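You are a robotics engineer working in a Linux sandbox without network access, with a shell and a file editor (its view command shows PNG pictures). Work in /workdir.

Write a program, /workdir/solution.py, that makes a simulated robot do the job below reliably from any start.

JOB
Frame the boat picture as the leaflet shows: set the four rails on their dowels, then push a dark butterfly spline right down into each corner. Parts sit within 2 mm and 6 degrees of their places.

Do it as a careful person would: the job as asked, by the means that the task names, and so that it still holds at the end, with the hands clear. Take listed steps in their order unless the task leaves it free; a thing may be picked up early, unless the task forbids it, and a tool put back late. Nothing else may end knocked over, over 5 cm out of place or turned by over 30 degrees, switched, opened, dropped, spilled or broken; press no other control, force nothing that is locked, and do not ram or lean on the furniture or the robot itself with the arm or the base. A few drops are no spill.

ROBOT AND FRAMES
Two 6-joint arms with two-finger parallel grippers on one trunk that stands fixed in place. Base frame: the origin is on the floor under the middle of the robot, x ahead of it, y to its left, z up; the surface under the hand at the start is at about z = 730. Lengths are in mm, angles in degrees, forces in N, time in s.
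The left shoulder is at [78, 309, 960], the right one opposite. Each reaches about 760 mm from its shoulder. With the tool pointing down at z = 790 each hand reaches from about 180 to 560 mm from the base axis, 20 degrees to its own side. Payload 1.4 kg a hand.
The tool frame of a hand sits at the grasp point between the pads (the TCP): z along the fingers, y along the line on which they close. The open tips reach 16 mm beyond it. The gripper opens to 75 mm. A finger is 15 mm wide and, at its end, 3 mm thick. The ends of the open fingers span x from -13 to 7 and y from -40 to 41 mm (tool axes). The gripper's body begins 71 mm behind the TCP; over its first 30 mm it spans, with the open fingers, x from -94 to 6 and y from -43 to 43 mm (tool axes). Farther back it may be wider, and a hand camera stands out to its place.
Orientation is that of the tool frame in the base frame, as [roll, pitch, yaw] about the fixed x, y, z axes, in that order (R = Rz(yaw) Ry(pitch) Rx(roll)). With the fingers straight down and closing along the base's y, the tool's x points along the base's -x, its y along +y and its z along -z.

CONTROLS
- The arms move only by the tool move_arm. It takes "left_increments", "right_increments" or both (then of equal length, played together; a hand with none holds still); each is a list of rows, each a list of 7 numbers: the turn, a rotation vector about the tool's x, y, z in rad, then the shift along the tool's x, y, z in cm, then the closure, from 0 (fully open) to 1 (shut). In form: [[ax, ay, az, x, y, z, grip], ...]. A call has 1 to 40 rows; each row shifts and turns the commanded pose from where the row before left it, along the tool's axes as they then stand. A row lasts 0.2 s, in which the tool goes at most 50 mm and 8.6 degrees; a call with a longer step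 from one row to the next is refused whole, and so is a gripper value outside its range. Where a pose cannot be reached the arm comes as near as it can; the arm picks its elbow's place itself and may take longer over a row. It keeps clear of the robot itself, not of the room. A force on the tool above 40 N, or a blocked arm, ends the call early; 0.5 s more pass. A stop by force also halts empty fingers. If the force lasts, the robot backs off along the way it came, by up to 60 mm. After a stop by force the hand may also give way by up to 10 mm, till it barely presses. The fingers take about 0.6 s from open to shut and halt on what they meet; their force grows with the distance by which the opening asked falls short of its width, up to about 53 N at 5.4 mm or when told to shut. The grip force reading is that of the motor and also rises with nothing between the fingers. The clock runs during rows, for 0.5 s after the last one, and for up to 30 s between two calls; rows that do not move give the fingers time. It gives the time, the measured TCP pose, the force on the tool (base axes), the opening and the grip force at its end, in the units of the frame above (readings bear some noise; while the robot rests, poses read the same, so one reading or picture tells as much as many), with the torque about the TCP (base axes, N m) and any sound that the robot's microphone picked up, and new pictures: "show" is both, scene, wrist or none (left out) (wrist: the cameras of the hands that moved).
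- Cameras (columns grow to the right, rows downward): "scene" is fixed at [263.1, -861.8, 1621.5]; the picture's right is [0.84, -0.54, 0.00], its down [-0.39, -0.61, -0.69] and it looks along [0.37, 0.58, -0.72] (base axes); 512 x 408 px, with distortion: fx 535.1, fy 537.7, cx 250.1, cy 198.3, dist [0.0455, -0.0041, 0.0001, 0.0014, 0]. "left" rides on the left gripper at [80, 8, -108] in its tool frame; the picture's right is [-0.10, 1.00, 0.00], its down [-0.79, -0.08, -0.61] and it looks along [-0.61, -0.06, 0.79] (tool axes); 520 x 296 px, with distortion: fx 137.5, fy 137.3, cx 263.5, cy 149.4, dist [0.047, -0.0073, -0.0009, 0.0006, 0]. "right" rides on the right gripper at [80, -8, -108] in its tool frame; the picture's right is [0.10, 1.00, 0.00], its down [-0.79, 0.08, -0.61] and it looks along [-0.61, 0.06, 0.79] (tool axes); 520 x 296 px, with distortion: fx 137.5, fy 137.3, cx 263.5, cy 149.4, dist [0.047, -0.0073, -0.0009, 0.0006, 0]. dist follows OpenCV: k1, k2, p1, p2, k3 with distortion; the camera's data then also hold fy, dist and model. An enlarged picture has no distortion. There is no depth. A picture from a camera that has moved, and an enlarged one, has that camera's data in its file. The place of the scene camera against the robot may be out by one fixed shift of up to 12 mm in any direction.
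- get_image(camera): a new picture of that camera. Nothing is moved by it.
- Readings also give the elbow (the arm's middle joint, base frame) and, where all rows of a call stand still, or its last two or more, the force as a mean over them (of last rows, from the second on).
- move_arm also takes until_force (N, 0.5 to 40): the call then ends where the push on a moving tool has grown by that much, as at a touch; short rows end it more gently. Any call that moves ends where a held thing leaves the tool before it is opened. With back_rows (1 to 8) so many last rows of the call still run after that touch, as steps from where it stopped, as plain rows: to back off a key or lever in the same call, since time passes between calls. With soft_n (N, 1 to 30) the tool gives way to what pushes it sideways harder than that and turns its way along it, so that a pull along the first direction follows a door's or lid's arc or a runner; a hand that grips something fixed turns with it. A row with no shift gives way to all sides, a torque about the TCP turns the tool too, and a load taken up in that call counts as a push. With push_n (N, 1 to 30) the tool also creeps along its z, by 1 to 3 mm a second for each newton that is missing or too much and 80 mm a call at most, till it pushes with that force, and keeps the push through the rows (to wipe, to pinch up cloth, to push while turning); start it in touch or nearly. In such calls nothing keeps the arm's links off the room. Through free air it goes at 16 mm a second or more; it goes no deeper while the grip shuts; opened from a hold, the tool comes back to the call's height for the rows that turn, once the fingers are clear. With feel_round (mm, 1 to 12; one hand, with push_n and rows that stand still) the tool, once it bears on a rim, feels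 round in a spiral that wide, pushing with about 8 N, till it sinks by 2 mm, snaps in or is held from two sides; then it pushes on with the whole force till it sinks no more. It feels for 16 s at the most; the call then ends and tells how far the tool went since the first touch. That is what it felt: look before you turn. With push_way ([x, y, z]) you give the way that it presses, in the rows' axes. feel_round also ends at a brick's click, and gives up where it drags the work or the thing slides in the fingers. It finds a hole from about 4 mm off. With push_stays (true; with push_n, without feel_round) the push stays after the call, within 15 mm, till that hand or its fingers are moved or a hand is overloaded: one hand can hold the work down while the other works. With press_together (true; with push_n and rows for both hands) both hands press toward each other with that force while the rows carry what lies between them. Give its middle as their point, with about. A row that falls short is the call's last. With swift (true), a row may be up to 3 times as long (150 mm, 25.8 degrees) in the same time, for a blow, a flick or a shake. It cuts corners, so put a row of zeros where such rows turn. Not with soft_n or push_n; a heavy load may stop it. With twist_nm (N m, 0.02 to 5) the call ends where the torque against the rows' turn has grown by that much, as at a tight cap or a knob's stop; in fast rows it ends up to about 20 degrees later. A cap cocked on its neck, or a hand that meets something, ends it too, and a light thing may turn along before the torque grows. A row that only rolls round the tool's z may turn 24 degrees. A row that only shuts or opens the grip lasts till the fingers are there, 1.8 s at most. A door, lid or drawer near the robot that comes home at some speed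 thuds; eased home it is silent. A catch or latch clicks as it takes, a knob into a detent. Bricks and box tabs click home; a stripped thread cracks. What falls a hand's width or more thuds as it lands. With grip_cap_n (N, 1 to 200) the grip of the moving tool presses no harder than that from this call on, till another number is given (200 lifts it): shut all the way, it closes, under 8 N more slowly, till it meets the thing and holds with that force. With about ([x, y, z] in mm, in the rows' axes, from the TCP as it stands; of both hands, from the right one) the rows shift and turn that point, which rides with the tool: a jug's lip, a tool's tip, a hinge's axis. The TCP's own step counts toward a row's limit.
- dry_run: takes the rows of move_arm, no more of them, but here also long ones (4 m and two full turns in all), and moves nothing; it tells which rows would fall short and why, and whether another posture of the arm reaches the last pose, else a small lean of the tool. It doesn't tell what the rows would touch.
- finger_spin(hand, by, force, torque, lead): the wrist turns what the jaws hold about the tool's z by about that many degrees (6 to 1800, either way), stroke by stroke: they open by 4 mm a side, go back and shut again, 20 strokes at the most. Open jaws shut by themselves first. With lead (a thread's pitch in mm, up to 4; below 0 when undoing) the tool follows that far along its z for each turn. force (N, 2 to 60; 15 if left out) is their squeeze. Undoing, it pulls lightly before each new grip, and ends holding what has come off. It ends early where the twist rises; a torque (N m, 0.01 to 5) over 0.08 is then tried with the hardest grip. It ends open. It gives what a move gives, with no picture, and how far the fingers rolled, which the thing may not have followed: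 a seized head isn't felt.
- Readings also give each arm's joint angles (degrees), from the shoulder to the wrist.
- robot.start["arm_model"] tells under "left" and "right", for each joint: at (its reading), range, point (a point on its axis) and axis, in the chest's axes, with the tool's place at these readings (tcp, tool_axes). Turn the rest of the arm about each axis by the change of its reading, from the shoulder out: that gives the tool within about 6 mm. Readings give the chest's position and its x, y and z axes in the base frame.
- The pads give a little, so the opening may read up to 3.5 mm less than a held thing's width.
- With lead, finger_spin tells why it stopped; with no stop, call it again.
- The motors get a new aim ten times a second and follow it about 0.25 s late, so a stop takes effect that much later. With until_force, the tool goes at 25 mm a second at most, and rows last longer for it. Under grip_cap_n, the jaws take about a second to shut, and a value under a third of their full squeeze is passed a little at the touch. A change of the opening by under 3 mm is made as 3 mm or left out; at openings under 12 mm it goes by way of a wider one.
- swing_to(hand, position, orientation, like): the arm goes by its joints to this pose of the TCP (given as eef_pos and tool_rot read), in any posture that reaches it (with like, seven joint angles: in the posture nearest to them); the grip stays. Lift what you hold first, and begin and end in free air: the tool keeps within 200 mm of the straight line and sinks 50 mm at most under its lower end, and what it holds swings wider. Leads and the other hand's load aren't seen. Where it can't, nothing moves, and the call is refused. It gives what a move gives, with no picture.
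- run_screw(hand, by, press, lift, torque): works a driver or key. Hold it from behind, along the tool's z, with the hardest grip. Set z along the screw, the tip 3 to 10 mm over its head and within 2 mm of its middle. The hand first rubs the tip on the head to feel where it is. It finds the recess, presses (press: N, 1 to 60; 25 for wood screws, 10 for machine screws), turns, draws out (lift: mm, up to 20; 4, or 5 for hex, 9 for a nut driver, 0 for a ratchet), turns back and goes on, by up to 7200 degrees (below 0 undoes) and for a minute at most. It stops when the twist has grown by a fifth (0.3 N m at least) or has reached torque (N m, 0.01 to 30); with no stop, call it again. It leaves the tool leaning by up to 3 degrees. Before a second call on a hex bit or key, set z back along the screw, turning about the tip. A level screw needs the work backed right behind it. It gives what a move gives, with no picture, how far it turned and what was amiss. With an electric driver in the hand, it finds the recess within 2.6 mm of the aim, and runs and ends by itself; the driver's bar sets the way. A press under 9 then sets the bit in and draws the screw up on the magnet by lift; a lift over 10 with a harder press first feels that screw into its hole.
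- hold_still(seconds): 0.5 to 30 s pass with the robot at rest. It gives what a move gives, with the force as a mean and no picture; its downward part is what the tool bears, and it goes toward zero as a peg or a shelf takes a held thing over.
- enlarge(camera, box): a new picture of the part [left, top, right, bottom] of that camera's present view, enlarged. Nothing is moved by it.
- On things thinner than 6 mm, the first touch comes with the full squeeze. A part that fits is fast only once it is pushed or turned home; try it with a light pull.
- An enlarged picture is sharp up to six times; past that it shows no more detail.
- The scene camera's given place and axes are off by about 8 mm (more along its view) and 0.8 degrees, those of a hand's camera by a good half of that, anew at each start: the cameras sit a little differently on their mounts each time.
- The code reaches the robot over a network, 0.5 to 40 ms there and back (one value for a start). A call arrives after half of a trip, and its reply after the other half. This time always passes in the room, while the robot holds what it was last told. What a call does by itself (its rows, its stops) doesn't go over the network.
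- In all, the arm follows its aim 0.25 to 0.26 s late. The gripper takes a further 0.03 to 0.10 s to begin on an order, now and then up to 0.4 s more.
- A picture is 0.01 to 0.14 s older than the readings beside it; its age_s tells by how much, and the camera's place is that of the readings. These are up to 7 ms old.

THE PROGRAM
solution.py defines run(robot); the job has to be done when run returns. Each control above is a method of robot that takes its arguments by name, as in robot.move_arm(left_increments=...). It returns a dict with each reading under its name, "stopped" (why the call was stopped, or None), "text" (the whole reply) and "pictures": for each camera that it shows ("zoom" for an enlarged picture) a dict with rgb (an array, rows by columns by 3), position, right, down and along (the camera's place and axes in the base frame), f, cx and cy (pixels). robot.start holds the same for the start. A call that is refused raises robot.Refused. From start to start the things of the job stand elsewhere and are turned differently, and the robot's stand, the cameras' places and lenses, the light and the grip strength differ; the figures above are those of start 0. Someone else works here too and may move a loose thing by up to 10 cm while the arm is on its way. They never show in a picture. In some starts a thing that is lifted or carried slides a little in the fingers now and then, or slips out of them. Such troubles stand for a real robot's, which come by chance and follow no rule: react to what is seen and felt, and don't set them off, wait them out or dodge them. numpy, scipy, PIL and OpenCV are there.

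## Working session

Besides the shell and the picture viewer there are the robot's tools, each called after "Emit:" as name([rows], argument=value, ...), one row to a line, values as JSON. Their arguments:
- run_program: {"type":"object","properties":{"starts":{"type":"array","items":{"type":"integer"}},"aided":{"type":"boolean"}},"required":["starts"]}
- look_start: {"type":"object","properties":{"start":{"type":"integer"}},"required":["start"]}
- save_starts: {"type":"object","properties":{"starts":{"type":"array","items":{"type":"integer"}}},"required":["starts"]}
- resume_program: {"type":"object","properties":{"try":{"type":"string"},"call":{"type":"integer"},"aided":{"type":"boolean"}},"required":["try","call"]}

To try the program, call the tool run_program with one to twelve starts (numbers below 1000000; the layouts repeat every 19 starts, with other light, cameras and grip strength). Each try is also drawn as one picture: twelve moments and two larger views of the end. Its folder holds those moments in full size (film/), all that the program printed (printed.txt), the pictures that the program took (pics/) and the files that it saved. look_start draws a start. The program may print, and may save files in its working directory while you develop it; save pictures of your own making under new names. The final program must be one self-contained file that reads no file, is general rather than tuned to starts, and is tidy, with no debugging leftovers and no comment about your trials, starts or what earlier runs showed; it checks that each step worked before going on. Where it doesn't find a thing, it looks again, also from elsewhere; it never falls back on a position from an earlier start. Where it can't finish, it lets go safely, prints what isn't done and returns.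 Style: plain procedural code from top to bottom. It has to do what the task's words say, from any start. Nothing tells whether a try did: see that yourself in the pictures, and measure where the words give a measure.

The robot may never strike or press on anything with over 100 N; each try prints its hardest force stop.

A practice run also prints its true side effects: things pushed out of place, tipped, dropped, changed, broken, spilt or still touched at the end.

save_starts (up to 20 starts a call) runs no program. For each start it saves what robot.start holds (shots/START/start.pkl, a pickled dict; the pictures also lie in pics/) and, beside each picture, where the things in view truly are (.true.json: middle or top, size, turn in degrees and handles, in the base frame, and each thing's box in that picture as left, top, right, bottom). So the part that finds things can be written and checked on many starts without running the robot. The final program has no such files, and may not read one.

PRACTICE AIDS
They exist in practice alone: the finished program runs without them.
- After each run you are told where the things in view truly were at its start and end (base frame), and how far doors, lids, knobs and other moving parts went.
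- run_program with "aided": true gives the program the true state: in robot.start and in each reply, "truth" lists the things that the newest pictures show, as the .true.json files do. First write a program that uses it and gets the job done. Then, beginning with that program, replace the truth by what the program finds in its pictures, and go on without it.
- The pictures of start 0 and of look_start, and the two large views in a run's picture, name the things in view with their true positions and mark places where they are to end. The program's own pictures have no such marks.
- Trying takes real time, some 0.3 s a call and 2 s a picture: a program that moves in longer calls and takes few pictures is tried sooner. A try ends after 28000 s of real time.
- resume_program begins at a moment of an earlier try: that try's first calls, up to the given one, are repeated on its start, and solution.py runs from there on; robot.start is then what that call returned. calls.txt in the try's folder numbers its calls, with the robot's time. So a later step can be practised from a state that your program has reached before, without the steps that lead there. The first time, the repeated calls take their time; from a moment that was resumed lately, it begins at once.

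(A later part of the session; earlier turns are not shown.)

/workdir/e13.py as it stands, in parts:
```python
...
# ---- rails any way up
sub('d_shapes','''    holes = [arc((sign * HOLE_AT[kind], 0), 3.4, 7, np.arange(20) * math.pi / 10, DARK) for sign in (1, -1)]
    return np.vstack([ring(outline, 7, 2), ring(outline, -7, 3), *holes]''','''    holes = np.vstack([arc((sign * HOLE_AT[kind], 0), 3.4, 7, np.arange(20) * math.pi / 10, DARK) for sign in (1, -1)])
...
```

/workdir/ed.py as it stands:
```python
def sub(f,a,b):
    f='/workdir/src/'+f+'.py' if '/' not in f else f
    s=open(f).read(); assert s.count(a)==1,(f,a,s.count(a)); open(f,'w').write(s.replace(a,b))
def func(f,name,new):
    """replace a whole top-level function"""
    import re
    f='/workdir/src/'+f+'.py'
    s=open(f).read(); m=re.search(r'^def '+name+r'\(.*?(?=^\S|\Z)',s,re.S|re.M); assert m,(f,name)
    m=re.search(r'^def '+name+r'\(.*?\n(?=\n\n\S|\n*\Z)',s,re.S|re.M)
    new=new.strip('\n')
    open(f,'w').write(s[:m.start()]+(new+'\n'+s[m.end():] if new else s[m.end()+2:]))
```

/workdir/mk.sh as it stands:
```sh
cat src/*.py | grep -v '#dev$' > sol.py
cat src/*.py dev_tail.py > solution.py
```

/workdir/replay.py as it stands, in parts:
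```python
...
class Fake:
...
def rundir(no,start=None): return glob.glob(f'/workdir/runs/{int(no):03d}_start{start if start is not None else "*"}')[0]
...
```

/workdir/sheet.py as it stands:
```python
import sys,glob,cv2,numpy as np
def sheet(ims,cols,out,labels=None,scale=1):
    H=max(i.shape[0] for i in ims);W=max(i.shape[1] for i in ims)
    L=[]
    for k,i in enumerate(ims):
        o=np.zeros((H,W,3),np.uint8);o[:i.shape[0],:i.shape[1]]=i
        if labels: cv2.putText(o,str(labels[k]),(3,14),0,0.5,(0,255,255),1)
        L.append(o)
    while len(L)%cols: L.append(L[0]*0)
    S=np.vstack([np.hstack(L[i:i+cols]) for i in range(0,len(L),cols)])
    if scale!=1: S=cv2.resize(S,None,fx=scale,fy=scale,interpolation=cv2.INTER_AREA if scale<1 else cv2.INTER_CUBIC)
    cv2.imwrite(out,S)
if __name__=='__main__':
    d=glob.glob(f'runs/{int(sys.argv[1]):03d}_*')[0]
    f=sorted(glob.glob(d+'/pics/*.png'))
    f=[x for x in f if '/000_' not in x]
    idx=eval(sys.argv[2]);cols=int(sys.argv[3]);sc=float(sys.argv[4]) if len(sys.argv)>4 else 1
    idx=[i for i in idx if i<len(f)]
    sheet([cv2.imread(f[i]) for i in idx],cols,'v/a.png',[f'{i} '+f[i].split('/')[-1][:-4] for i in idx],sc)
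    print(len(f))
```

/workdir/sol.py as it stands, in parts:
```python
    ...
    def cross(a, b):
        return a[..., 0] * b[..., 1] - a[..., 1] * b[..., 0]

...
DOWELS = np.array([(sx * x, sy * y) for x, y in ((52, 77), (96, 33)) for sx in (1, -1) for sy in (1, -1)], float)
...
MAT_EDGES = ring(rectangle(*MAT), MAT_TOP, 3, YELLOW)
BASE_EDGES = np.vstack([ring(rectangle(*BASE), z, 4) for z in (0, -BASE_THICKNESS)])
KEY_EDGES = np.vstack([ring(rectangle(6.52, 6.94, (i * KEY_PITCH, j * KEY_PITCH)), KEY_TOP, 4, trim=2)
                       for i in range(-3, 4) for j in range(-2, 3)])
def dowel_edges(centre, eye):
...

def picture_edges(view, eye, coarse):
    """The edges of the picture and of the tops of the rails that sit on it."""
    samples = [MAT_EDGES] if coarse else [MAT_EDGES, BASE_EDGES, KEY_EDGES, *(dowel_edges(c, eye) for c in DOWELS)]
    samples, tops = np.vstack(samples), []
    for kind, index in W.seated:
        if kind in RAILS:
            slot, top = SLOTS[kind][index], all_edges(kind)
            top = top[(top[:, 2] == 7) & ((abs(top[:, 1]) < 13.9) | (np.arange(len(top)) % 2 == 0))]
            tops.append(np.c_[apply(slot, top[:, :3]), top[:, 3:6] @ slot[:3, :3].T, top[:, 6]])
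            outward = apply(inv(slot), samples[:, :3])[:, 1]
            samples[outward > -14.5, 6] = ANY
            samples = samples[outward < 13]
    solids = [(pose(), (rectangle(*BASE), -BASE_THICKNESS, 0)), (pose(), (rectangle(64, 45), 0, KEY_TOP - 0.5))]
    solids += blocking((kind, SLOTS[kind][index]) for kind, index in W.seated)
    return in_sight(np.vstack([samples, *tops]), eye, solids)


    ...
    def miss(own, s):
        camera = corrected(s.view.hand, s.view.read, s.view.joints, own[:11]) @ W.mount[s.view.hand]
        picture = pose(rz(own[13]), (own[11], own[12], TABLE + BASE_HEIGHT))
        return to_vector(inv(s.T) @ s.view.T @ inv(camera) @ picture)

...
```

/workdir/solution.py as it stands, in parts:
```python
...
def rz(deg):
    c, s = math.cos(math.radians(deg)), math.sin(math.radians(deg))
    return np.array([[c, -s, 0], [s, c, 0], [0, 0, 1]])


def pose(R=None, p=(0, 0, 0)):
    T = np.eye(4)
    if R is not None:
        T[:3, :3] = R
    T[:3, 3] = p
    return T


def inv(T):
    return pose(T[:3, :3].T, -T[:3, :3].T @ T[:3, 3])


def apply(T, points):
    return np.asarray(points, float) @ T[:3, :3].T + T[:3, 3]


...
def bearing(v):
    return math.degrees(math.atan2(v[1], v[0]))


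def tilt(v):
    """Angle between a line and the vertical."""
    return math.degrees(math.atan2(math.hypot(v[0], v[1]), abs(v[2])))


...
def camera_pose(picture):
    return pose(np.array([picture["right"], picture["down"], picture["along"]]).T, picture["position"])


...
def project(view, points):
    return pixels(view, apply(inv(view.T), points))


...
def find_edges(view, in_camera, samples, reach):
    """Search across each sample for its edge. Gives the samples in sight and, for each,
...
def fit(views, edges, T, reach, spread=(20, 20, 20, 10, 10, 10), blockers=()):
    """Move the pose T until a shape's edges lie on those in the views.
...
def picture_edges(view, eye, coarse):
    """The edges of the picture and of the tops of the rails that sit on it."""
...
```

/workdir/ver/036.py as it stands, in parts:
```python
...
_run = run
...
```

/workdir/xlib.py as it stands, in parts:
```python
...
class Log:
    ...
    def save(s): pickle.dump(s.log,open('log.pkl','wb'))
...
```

View /workdir/v/a.png

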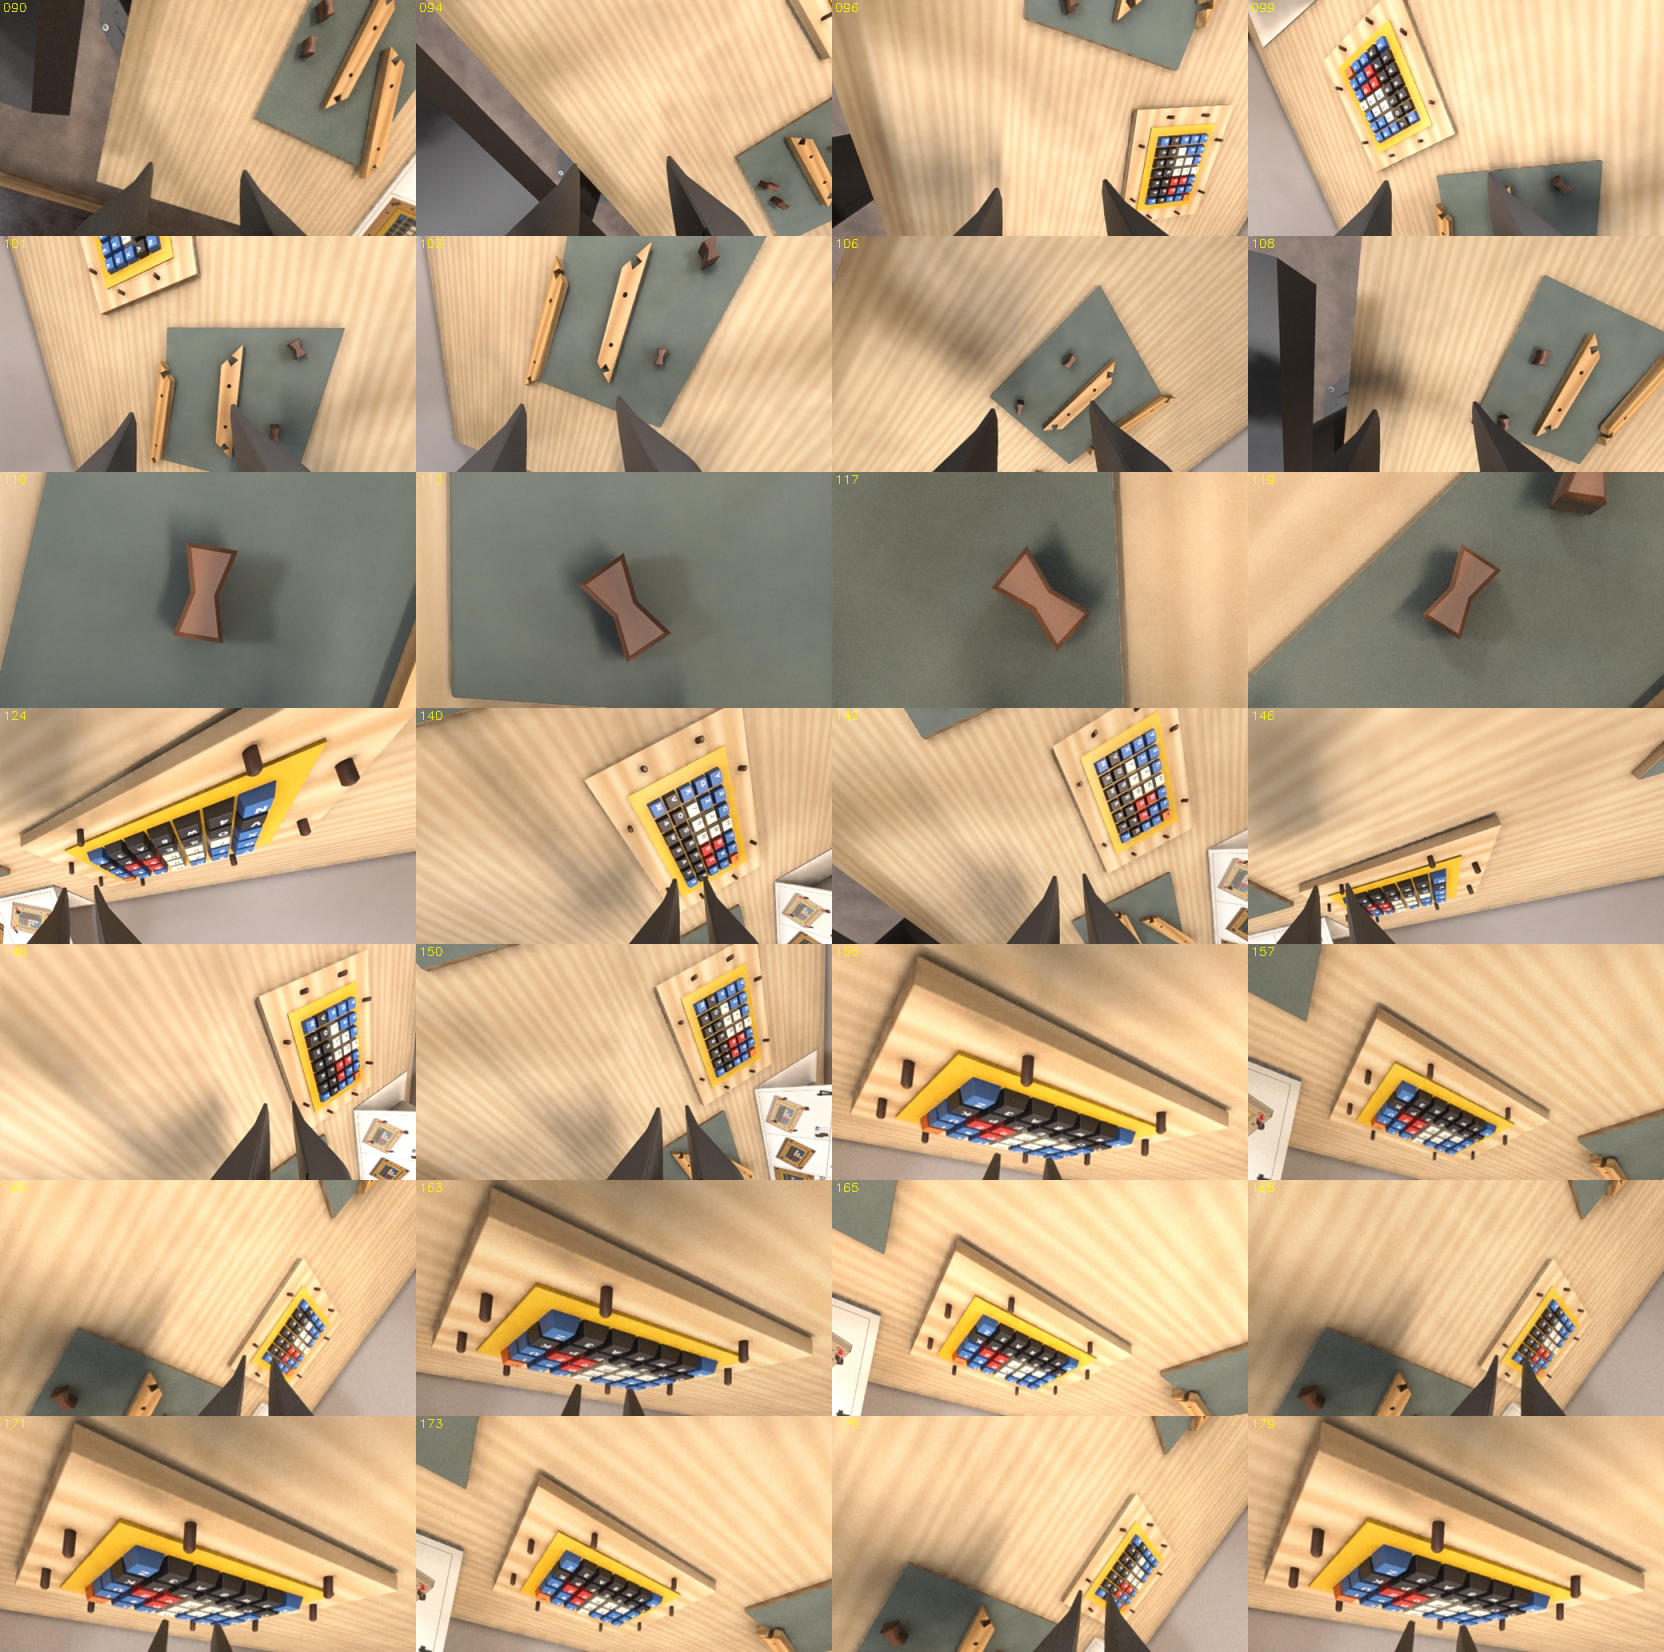

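```bash
cd /workdir && cat runs/035_start325/pics/155_zoom.json; echo; cat pic.py; cat > f1.py <<'EOF'
import json,cv2,numpy as np,sys
import solution as S
from types import SimpleNamespace as N
W=S.W; W.robot=N(i=0); S.ECHO=False
W.held=None; W.seated=set(); W.picture=None
def load(n,run='runs/035_start325'):
    j=json.load(open(f'{run}/pics/{n:03d}_zoom.json')); rgb=cv2.imread(f'{run}/pics/{n:03d}_zoom.png')[...,::-1].copy()
    v=N(hand='left',rgb=rgb,f=j['f'],centre=np.array([j['cx'],j['cy']])-0.5,light=(rgb.astype(np.float32)/255)**2.2,T=S.camera_pose(j),covered=np.zeros(rgb.shape[:2],np.uint8))
    return v
def draw(v,T,name):
    im=cv2.resize(v.rgb[...,::-1],None,fx=3,fy=3,interpolation=cv2.INTER_CUBIC)
    eye=S.apply(S.inv(T),v.T[:3,3]); s=S.picture_edges(v,eye,False)
    samples,found,normal,weight=S.find_edges(v,S.inv(v.T)@T,s,2.0)
    at=S.project(v,S.apply(T,samples[:,:3])); miss=((found-at)*normal).sum(1)
    for p,m,w in zip(at,miss,weight):
        cv2.circle(im,tuple(np.round((p+0.5)*3-0.5).astype(int)),2,(0,255,0) if abs(m)<1 and w>0 else (0,0,255),-1)
    cv2.imwrite(name,im)
if __name__=='__main__':
  for n in (155,163,171):
    v=load(n); best=None
    rng=np.random.default_rng(0)
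    for k in range(60):
        T=S.pose(S.rz(float(sys.argv[1])+rng.uniform(-6,6)),np.array([740,54,743.])+rng.uniform(-15,15,3))
        r=S.fit([v],S.picture_edges,T,12,(30,30,30,8,8,15))
        if best is None or r.score>best.score: best=r
    print(n,best.score,best.hits,best.T[:3,3],S.bearing(best.T[:,0]),S.tilt(best.T[:3,2]), v.T[:3,3], v.f)
    draw(v,best.T,f'v/f{n}.png')
EOF
grep -i -E "picture|mosaic|boat" runs/035_start325/printed.txt | head; tail -5 runs/035_start325/printed.txt; grep -E "tow|sighting" runs/036_start325/notes.txt | head -30
```

```text
{"position": [534.1, -66.6, 828.7], "right": [-0.496, 0.868, -0.0219], "down": [0.0672, 0.0634, 0.9957], "along": [0.8658, 0.4924, -0.0898], "f": 415.4, "cx": 234.2, "cy": 305.1, "age_s": 0.019}
"""pic.py RUN START calls cols scale: pictures at those calls"""
import sys,pickle,cv2
from sheet import sheet
no,st=map(int,sys.argv[1:3]);L=pickle.load(open(f'runs/{no:03d}_start{st}/log.pkl','rb'))
C=[c for c in eval(sys.argv[3]) if c<len(L) and L[c][0]=='enlarge']
sheet([L[c][2]['pictures']['zoom']['rgb'][...,::-1] for c in C],int(sys.argv[4]),'v/a.png',C,float(sys.argv[5]) if len(sys.argv)>5 else 1)
A long rail slipped out of the left hand.
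A long rail slipped out of the left hand.
A long rail slipped out of the left hand.
A long rail slipped out of the left hand.
Not in place: 2 long rail(s), 2 short rail(s), 4 spline(s).
29   sighting left 1.48 [726.4, 99.0] 97.41
31   sighting left 1.79 [726.3, 101.8] 97.71
33   sighting left 1.98 [726.9, 99.7] 97.19
35   sighting left 2.66 [727.5, 97.0] 96.68
37   sighting left 3.02 [727.6, 97.0] 96.75
39   sighting left 3.64 [727.7, 97.5] 96.94
41   sighting left 0.31 [727.7, 97.6] 96.95
48   sighting right 7.0 [718.1, 87.3] 96.37
50   sighting right 3.37 [718.9, 87.7] 96.32
52   sighting right 1.8 [719.2, 87.6] 96.3
54   sighting right 2.46 [718.9, 87.2] 96.15
56   sighting right 3.25 [719.0, 87.1] 96.15
58   sighting right 0.68 [719.0, 87.0] 96.16
60   sighting right 4.03 [718.7, 86.7] 96.1
104 tow left 42 29.64 334.56 [-365.7, 21.2, 0.0] [-52.0, 77.0, 4.2] 0 [374.52, 56.58, 61.27, 10.08]
124 tow left 30 24.85 279.88 [-301.8, 2.3, 0.0] [-52.0, 77.0, 4.2] 0 [374.05, 48.67, 63.8, 8.41]
145 tow left 12 17.93 199.04 [-214.5, -2.5, 0.0] [-52.0, 77.0, 4.2] 0 [373.73, 50.76, 65.11, 8.54]
167 tow left 0 1.06 96.53 [-111.2, -39.4, 0.0] [52.0, 77.0, 4.2] 0 [376.66, 53.56, 96.85, -6.3]
190   sighting left 12.9 [380.9, 56.6] 96.78
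192   sighting left 11.17 [382.5, 55.3] 96.81
194   sighting left 8.57 [381.5, 54.4] 96.75
196   sighting left 6.82 [381.3, 54.2] 96.8
199   sighting right 3.61 [382.0, 54.6] 96.93
201   sighting right 19.16 [381.8, 54.0] 96.92
203   sighting right 5.09 [382.0, 53.9] 96.94
205   sighting right 3.34 [382.2, 54.1] 96.99
```

```bash
cd /workdir && python f1.py 96 && python - <<'EOF'
import cv2,numpy as np
cv2.imwrite('v/a.png',np.vstack([cv2.imread(f'v/f{n}.png') for n in (155,171)]))
EOF
```

```text
155 0.5232704402515723 416 [757.   59.8 749.9] 84.9396626390053 3.0977529103064048 [534.1 -66.6 828.7] 415.4
163 0.5125944584382871 407 [757.1  63.8 749.3] 85.21784786658361 3.2533715006177792 [534.6 -61.5 827.2] 413.6
171 0.5006305170239597 397 [752.7  62.5 750.9] 85.52402145323296 3.2159327382282097 [534.2 -61.1 827.7] 415.8
```

View /workdir/v/a.png

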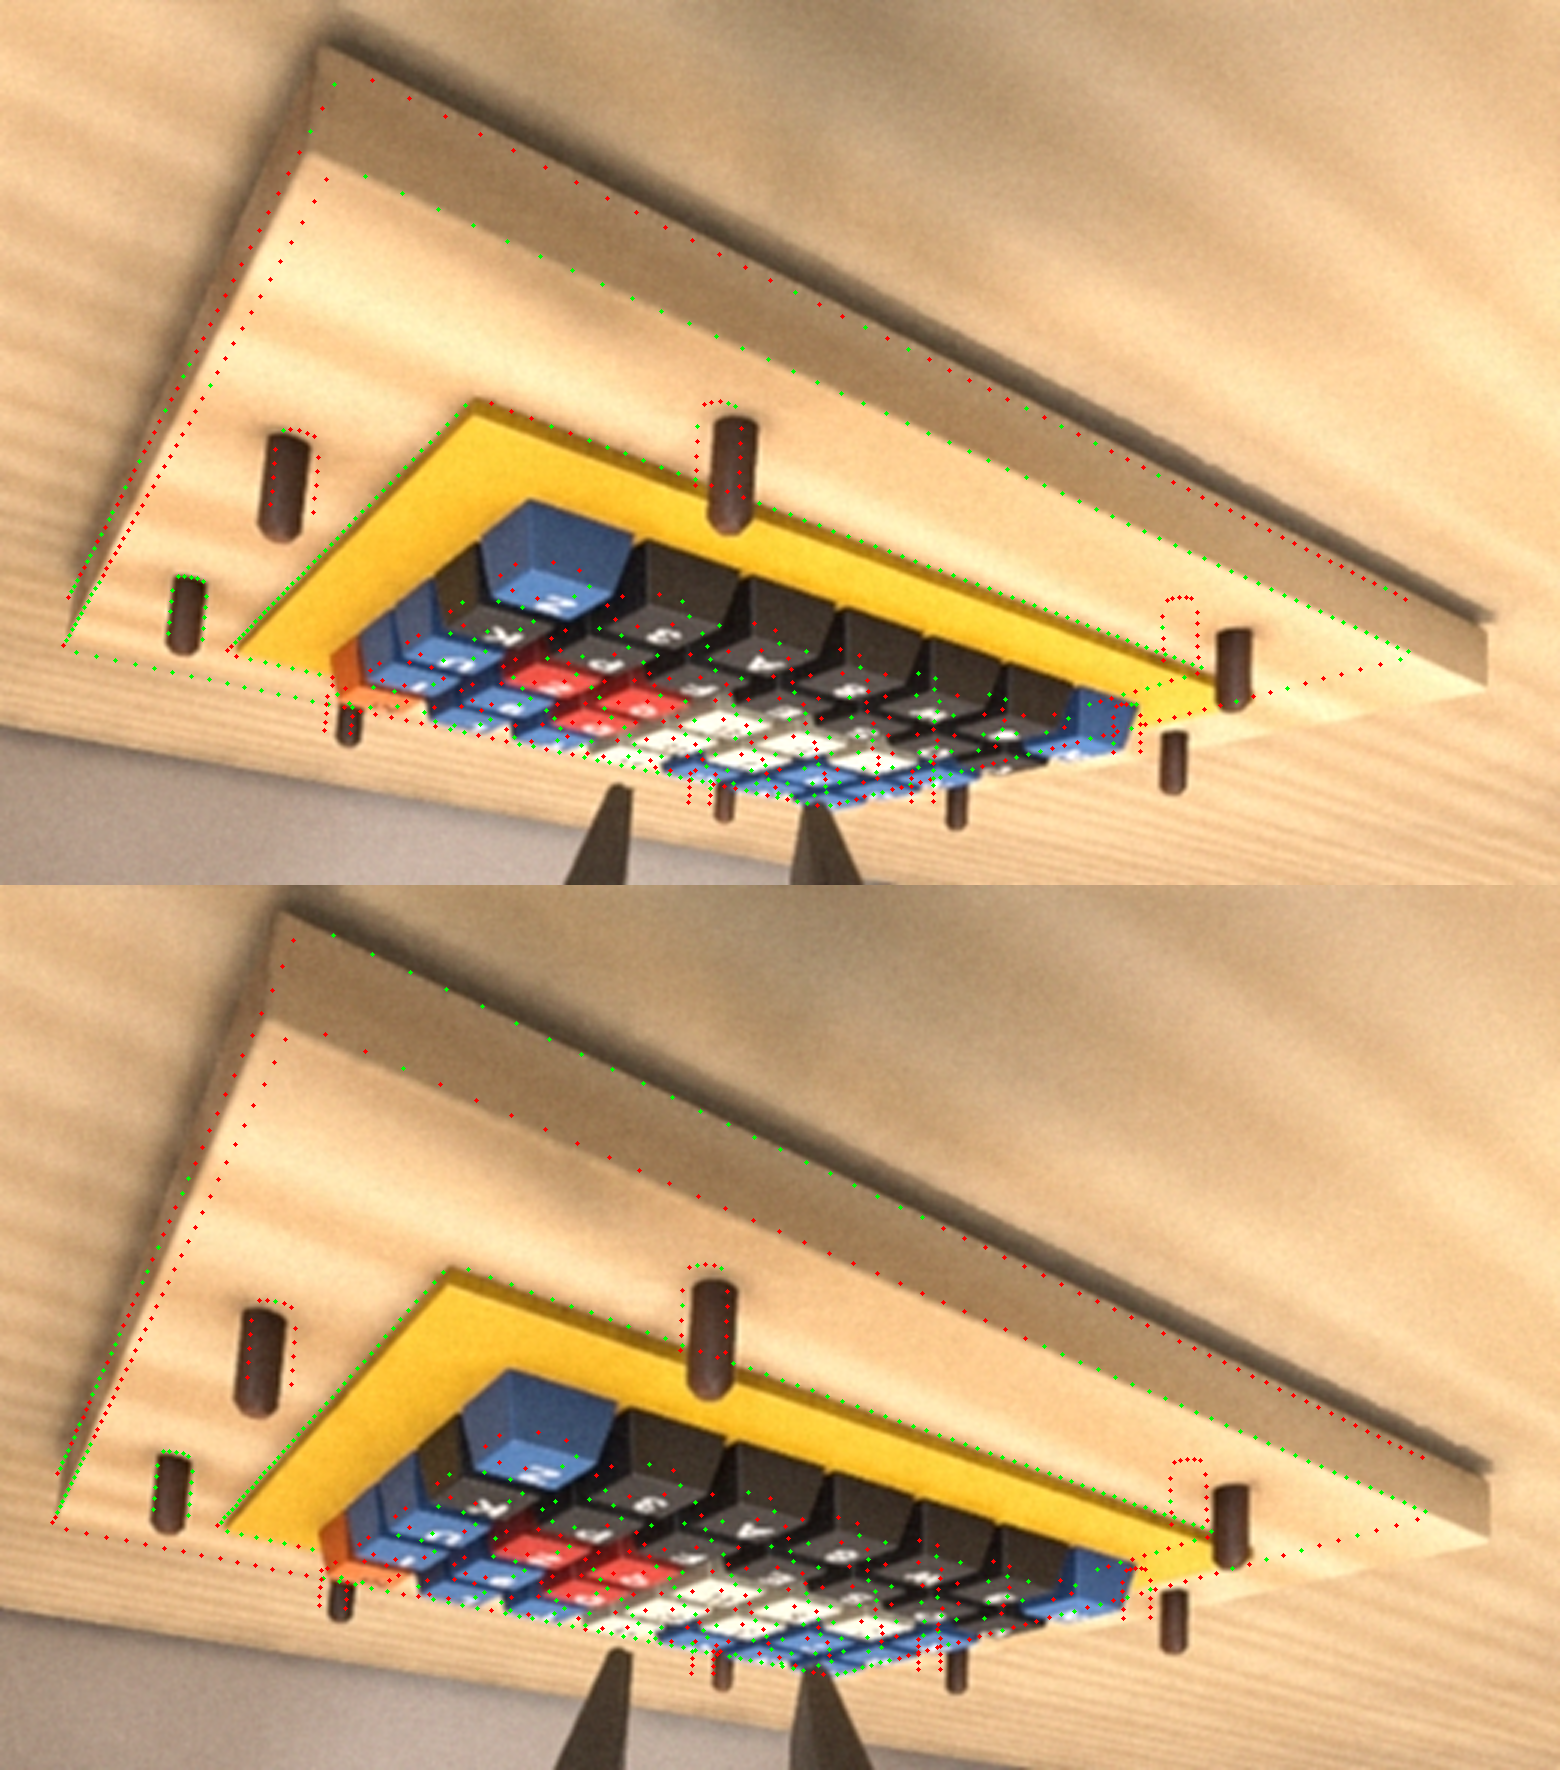

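```bash
cd /workdir && python f1.py 75 && python - <<'EOF'
import cv2,numpy as np
cv2.imwrite('v/a.png',np.vstack([cv2.imread(f'v/f{n}.png') for n in (155,171)]))
EOF
```

```text
155 0.6586599241466498 521 [742.   57.5 756.3] 86.07851300182273 3.3628566987117767 [534.1 -66.6 828.7] 415.4
163 0.6620253164556962 523 [740.6  61.1 756.2] 86.48244592583916 3.343352744751558 [534.6 -61.5 827.2] 413.6
171 0.6658227848101266 526 [741.2  60.7 756. ] 86.50056176673384 3.4466263557920205 [534.2 -61.1 827.7] 415.8
```

View /workdir/v/a.png

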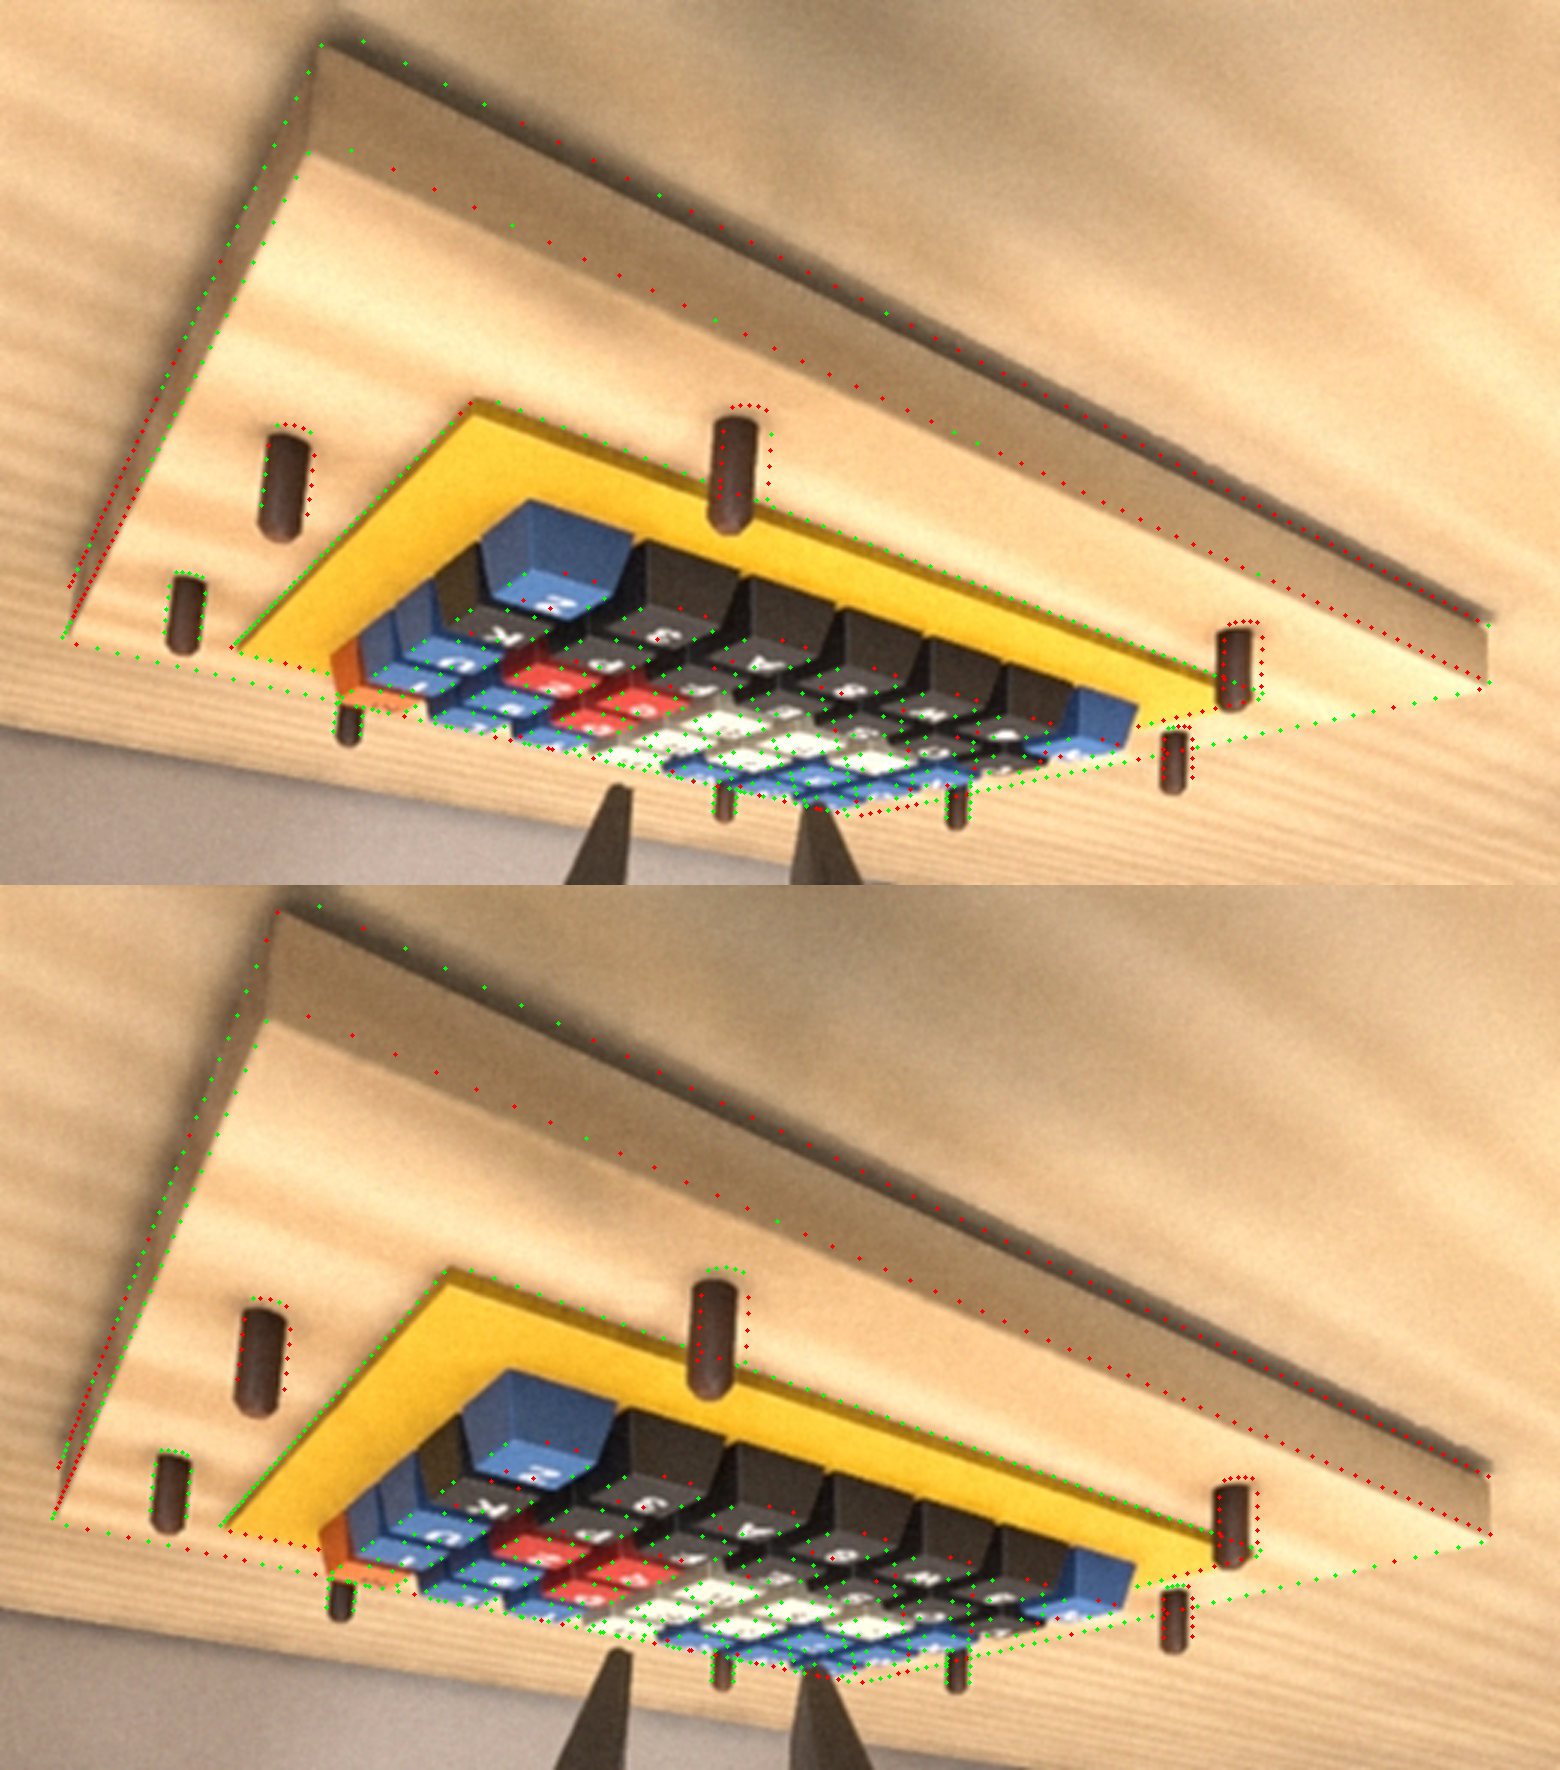

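```bash
cd /workdir && cat replay.py && python - <<'EOF'
from ed import *
sub('d_shapes','''def picture_edges(view, eye, coarse):
    """The edges of the picture and of the tops of the rails that sit on it."""
    samples = [MAT_EDGES] if coarse else [MAT_EDGES, BASE_EDGES, KEY_EDGES, *(dowel_edges(c, eye) for c in DOWELS)]
    samples, tops = np.vstack(samples), []
''','''def mat_edges(eye):
    """The outline of the yellow mat, which runs along its foot where its side shows."""
    samples = MAT_EDGES.copy()
    samples[np.cross(samples[:, 3:6], eye - samples[:, :3])[:, 2] < 0, 2] = 0
    return samples


def picture_edges(view, eye, coarse):
    """The edges of the picture and of the tops of the rails that sit on it."""
    details = [] if coarse else [BASE_EDGES, KEY_EDGES, *(dowel_edges(centre, eye) for centre in DOWELS)]
    samples, tops = np.vstack([mat_edges(eye), *details]), []
''')
EOF
sh mk.sh; python f1.py 84 && python - <<'EOF'
import cv2,numpy as np
cv2.imwrite('v/a.png',np.vstack([cv2.imread(f'v/f{n}.png') for n in (155,171)]))
EOF
```

```text
"""offline replay: python3 replay.py RUNDIR"""
import pickle,sys,glob,importlib,numpy as np
class End(BaseException): pass
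class Fake:
    class Refused(Exception): pass
    def __init__(s,d,strict=True):
        s.log=pickle.load(open(d+'/log.pkl','rb'));s.start=s.log[0][2];s.i=0
    def __getattr__(s,n):
        def f(**k):
            s.i+=1
            if s.i>=len(s.log): raise End('log ended')
            if s.log[s.i][0]!=n: raise End(f'diverged at {s.i}: {n} vs {s.log[s.i][0]}')
            return s.log[s.i][2]
        return f
def rundir(no,start=None): return glob.glob(f'/workdir/runs/{int(no):03d}_start{start if start is not None else "*"}')[0]
if __name__=='__main__':
    import solution as S
    try: S._run(Fake(rundir(*sys.argv[1:3])))
    except End as e: print(e)
155 0.8164556962025317 645 [744.1  57.9 755.9] 86.5377019924102 3.4643553130617812 [534.1 -66.6 828.7] 415.4
163 0.8025316455696202 634 [742.6  61.5 755.8] 86.9181994199322 3.440227857932108 [534.6 -61.5 827.2] 413.6
171 0.8113924050632911 641 [742.9  61.  755.7] 86.87246592041447 3.424406417312089 [534.2 -61.1 827.7] 415.8
```

View /workdir/v/a.png

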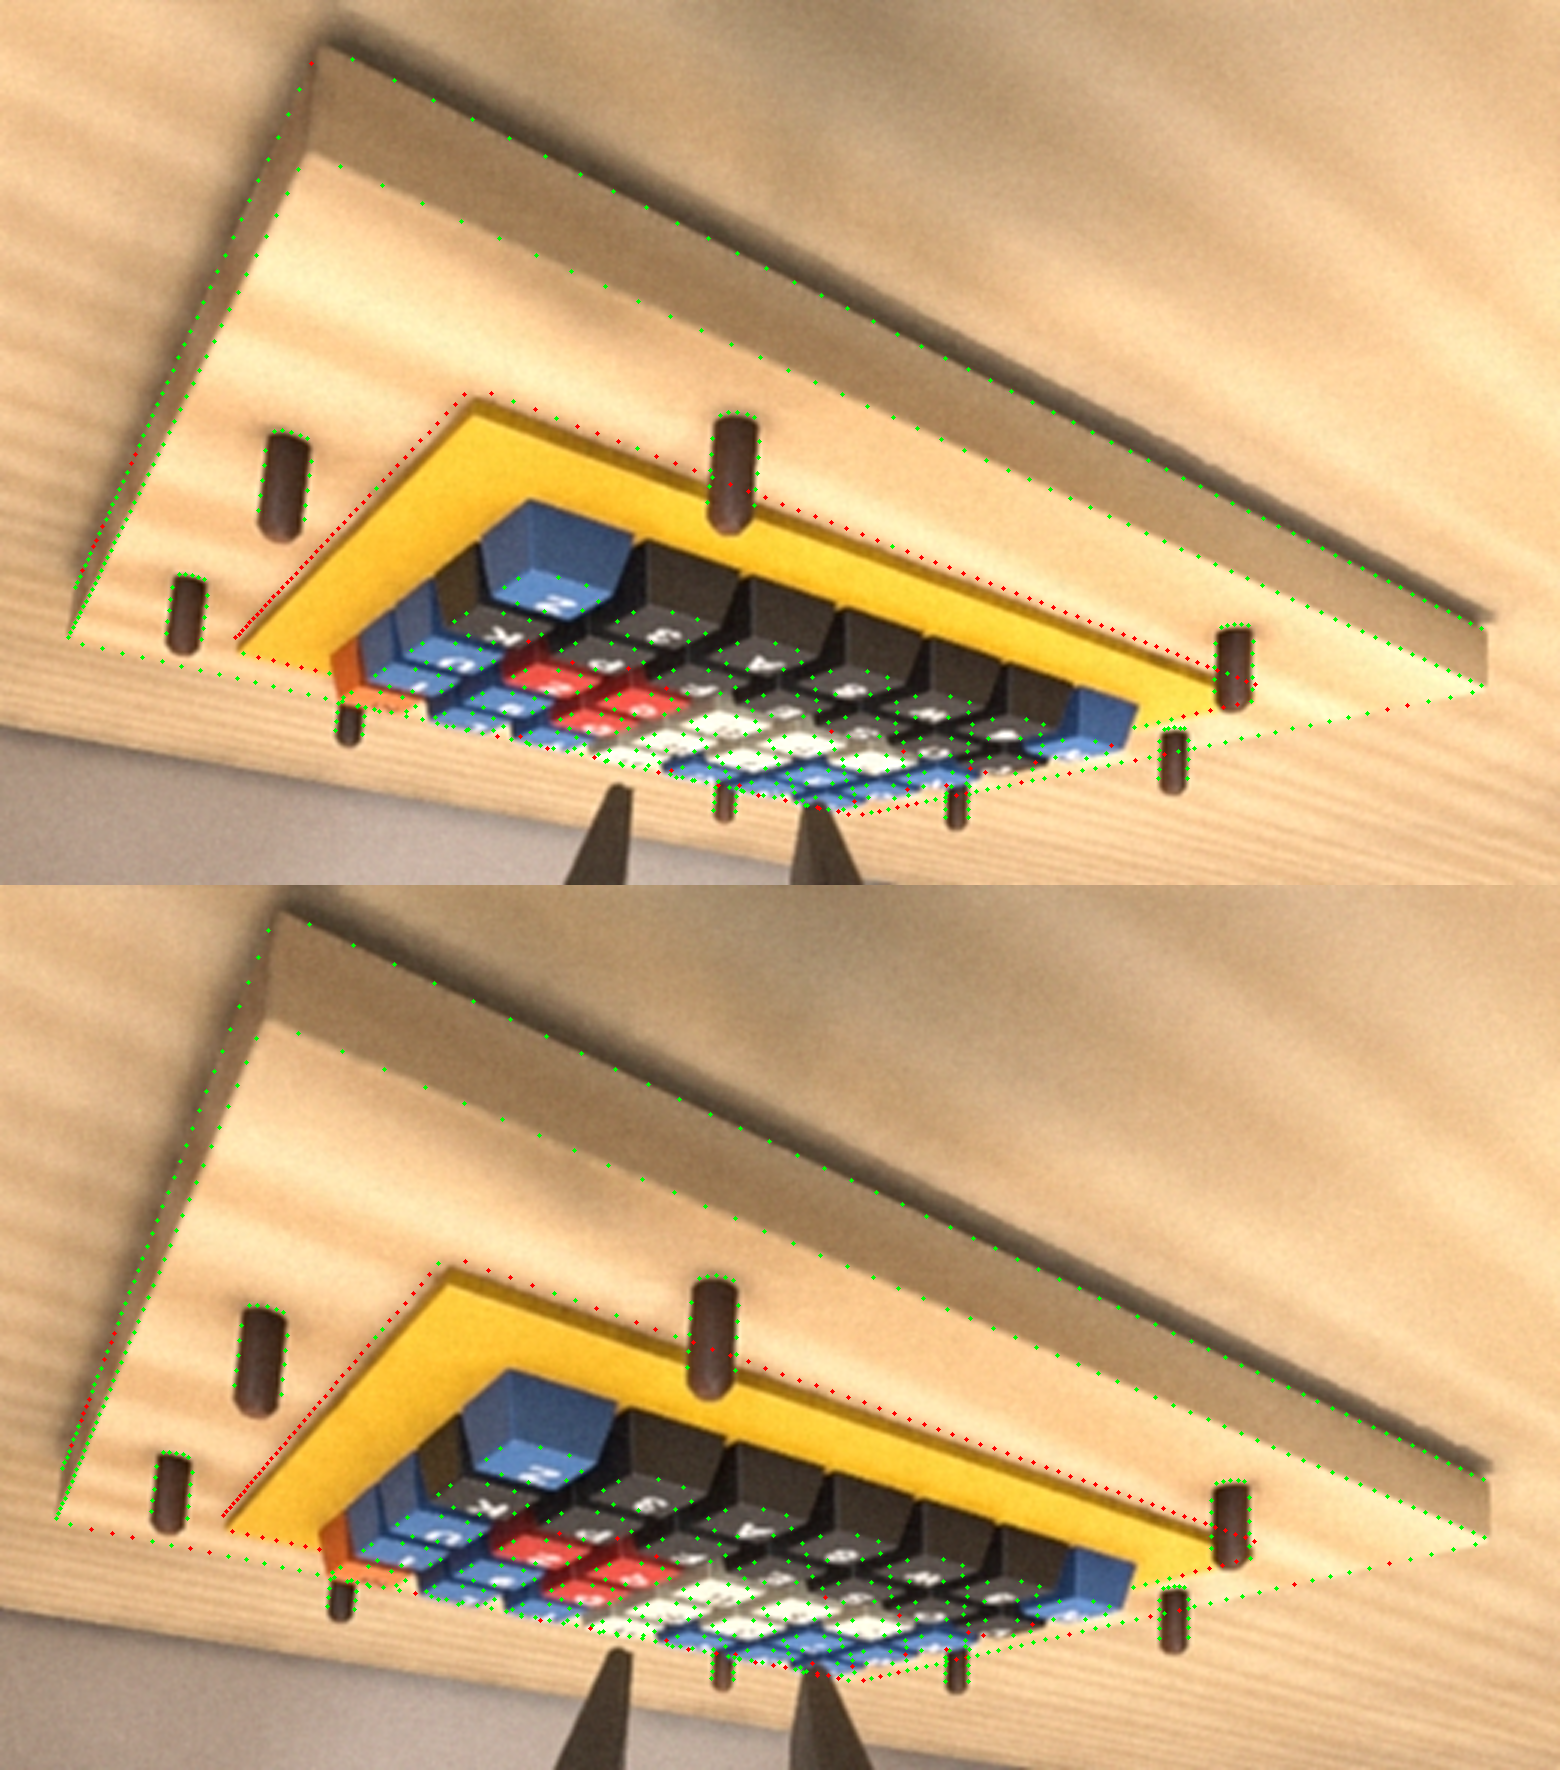

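```bash
cd /workdir && nproc && free -g | head -2 && ls ver runs | tr '\n' ' ' | cut -c1-3500 && cat > f2.py <<'EOF'
"""collect the arguments of fit_picture in logged runs"""
import sys,pickle,importlib.util,copy,os
os.environ['OMP_NUM_THREADS']='1';os.environ['OPENBLAS_NUM_THREADS']='1'
from replay import Fake, End, rundir
from types import SimpleNamespace as N
no,start=map(int,sys.argv[1:3])
sp=importlib.util.spec_from_file_location('old',f'/workdir/ver/{no:03d}.py');S=importlib.util.module_from_spec(sp);sp.loader.exec_module(S)
r=Fake(rundir(no,start));f0=S.fit_picture;out=[]
def fp(views,T,reach,lean=0.3):
    res=f0(views,T,reach,lean)
    out.append(N(call=r.i,views=[N(**{k:v for k,v in vars(w).items() if k!='light'}) for w in views],T=T,reach=reach,lean=lean,held=copy.deepcopy(S.W.held),seated=set(S.W.seated),res=res and N(T=res.T,score=res.score,hits=res.hits)))
    return res
S.fit_picture=fp
try: S._run(r)
except End as e: print(e)
pickle.dump(out,open(f'/tmp/fp_{no}_{start}.pkl','wb'));print(no,start,len(out))
EOF
time (for a in "34 318" "34 14" "34 15" "34 57" "34 33" "34 109" "34 136" "34 300" "36 325"; do echo $a; done | xargs -P 4 -L1 python f2.py)
```

```text
2
               total        used        free      shared  buff/cache   available
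Mem:               3           0           3           0           0           3
runs: 002_start2 003_start5 004_start5 005_start3 006_start10 006_start24 006_start5 007_start2 007_start5 008_start1 008_start10 008_start2 009_start21 009_start26 009_start29 009_start30 010_start4 011_start4 011_start5 012_start0 012_start3 012_start6 012_start8 013_start0 014_start11 014_start2 014_start3 014_start7 015_start35 015_start39 015_start40 015_start41 015_start45 015_start49 016_start45 017_start31 017_start32 017_start37 017_start39 017_start45 017_start48 018_start14 018_start15 018_start17 018_start57 018_start68 018_start9 019_start68 020_start68 021_start68 022_start23 022_start25 022_start28 022_start33 022_start43 022_start87 023_start22 023_start27 023_start54 023_start59 023_start76 023_start77 023_start83 023_start86 023_start88 023_start89 023_start91 023_start94 024_start100 024_start101 024_start102 024_start103 024_start104 024_start105 024_start106 024_start107 024_start108 024_start109 024_start110 024_start111 025_start12 025_start15 025_start18 025_start4 026_start112 026_start113 026_start114 026_start115 026_start116 026_start117 026_start118 026_start119 026_start120 026_start121 026_start122 026_start123 027_start124 027_start125 027_start126 027_start127 027_start128 027_start129 027_start130 027_start131 027_start132 027_start133 027_start134 027_start135 028_start136 028_start137 028_start138 028_start139 028_start140 028_start141 028_start142 028_start143 028_start144 028_start145 028_start146 028_start147 029_start136 029_start155 029_start174 029_start193 029_start212 029_start231 029_start250 029_start269 030_start136 030_start250 031_start300 031_start301 031_start302 031_start303 031_start304 031_start305 031_start306 031_start307 031_start308 031_start309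 031_start310 031_start311 032_start312 032_start313 032_start314 032_start315 032_start316 032_start317 032_start318 032_start319 032_start320 032_start321 033_start318 034_start109 034_start136 034_start14 034_start15 034_start300 034_start318 034_start33 034_start57 035_start322 035_start323 035_start324 035_start325 035_start326 035_start327 035_start328 035_start329 035_start330 035_start331 035_start332 035_start333 036_start325  ver: 010.py 011.py 012.py 014.py 015.py 017.py 018.py 020.py 022.py 023.py 024.py 025.py 026.py 027.py 029.py 030.py 031.py 033.py 034.py 035.py 036.py src024 src026 src031 src034 src035 
The picture is framed.
34 57 175
The picture is framed.
34 15 155
The picture is framed.
34 14 161
A long rail slipped out of the left hand.
A long rail slipped out of the right hand.
The picture is framed.
34 318 172
The picture is framed.
34 109 137
The picture is framed.
34 33 163
The picture is framed.
34 136 165
A long rail slipped out of the right hand.
The picture is framed.
34 300 242
A short rail slipped out of the right hand.
The picture is framed.
36 325 172
real	3m48.609s
user	7m10.592s
sys	0m3.883s
```

```bash
cd /workdir && cat > f3.py <<'EOF'
"""the mat's size and heights, from views fitted without it"""
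import pickle,glob,numpy as np,solution as S
from types import SimpleNamespace as N
W=S.W;W.robot=N(i=0);W.held=None;W.seated=set()
def lit(v): v.light=(v.rgb.astype(np.float32)/255)**2.2; return v
def nomat(view,eye,coarse):
    s=S.picture_edges(view,eye,False); return s[s[:,6]!=S.YELLOW]
rows=[]
for f in sorted(glob.glob('/tmp/fp_*.pkl')):
    for c in pickle.load(open(f,'rb')):
        if c.seated or c.held or not c.res or c.res.score<0.8 or len(c.views)!=1: continue
        v=lit(c.views[0]); r=S.fit([v],nomat,c.res.T,1.0,(30,30,30,8,8,15))
        if r.score<0.85: continue
        eye=S.apply(S.inv(r.T),v.T[:3,3]); s=S.picture_edges(v,eye,True); s[:,2]=1.5
        scale=v.f/np.linalg.norm(eye)
        s,found,normal,w=S.find_edges(v,S.inv(v.T)@r.T,s,max(3,2.5*scale))
        at=S.project(v,S.apply(r.T,s[:,:3])); miss=((found-at)*normal).sum(1)
        out=np.c_[s[:,4],-s[:,3],0*s[:,3]]
        do=((S.project(v,S.apply(r.T,s[:,:3]+out*.1))-at)*normal).sum(1)*10
        dz=((S.project(v,S.apply(r.T,s[:,:3]+(0,0,.1)))-at)*normal).sum(1)*10
        near=((eye-s[:,:3])*out).sum(1)>0; isx=abs(out[:,0])>.5
        for side in ((1,0),(-1,0),(0,1),(0,-1)):
            m=(out[:,:2]@side>.5)&(w>0)
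            if m.sum()>10:
                sg=np.sign(do[m].mean())
                rows.append((side[0]!=0,near[m].mean()>.5,sg*np.median(miss[m]),sg*do[m].mean(),sg*dz[m].mean(),scale))
R=np.array(rows,float);np.save('/tmp/mat.npy',R);print(len(R))
for bias in (0,1):
    A=np.c_[R[:,0]*R[:,3],(1-R[:,0])*R[:,3],R[:,1]*R[:,4],(1-R[:,1])*R[:,4],np.full(len(R),bias)]
    w=np.ones(len(R))
    for k in range(10):
        x=np.linalg.lstsq(A*w[:,None],R[:,2]*w,rcond=None)[0];e=R[:,2]-A@x;w=1/np.sqrt(1+(e/.2)**2)
    print('a %.2f b %.2f foot %.2f top %.2f pxbias %.2f'%(82+x[0],63.2+x[1],1.5+x[2],1.5+x[3],x[4]),'rms',e.std().round(3))
EOF
python f3.py
```

```text
910
a 82.12 b 63.27 foot 1.27 top 2.28 pxbias 0.00 rms 0.322
a 81.83 b 62.93 foot 1.41 top 2.02 pxbias 0.37 rms 0.307
```

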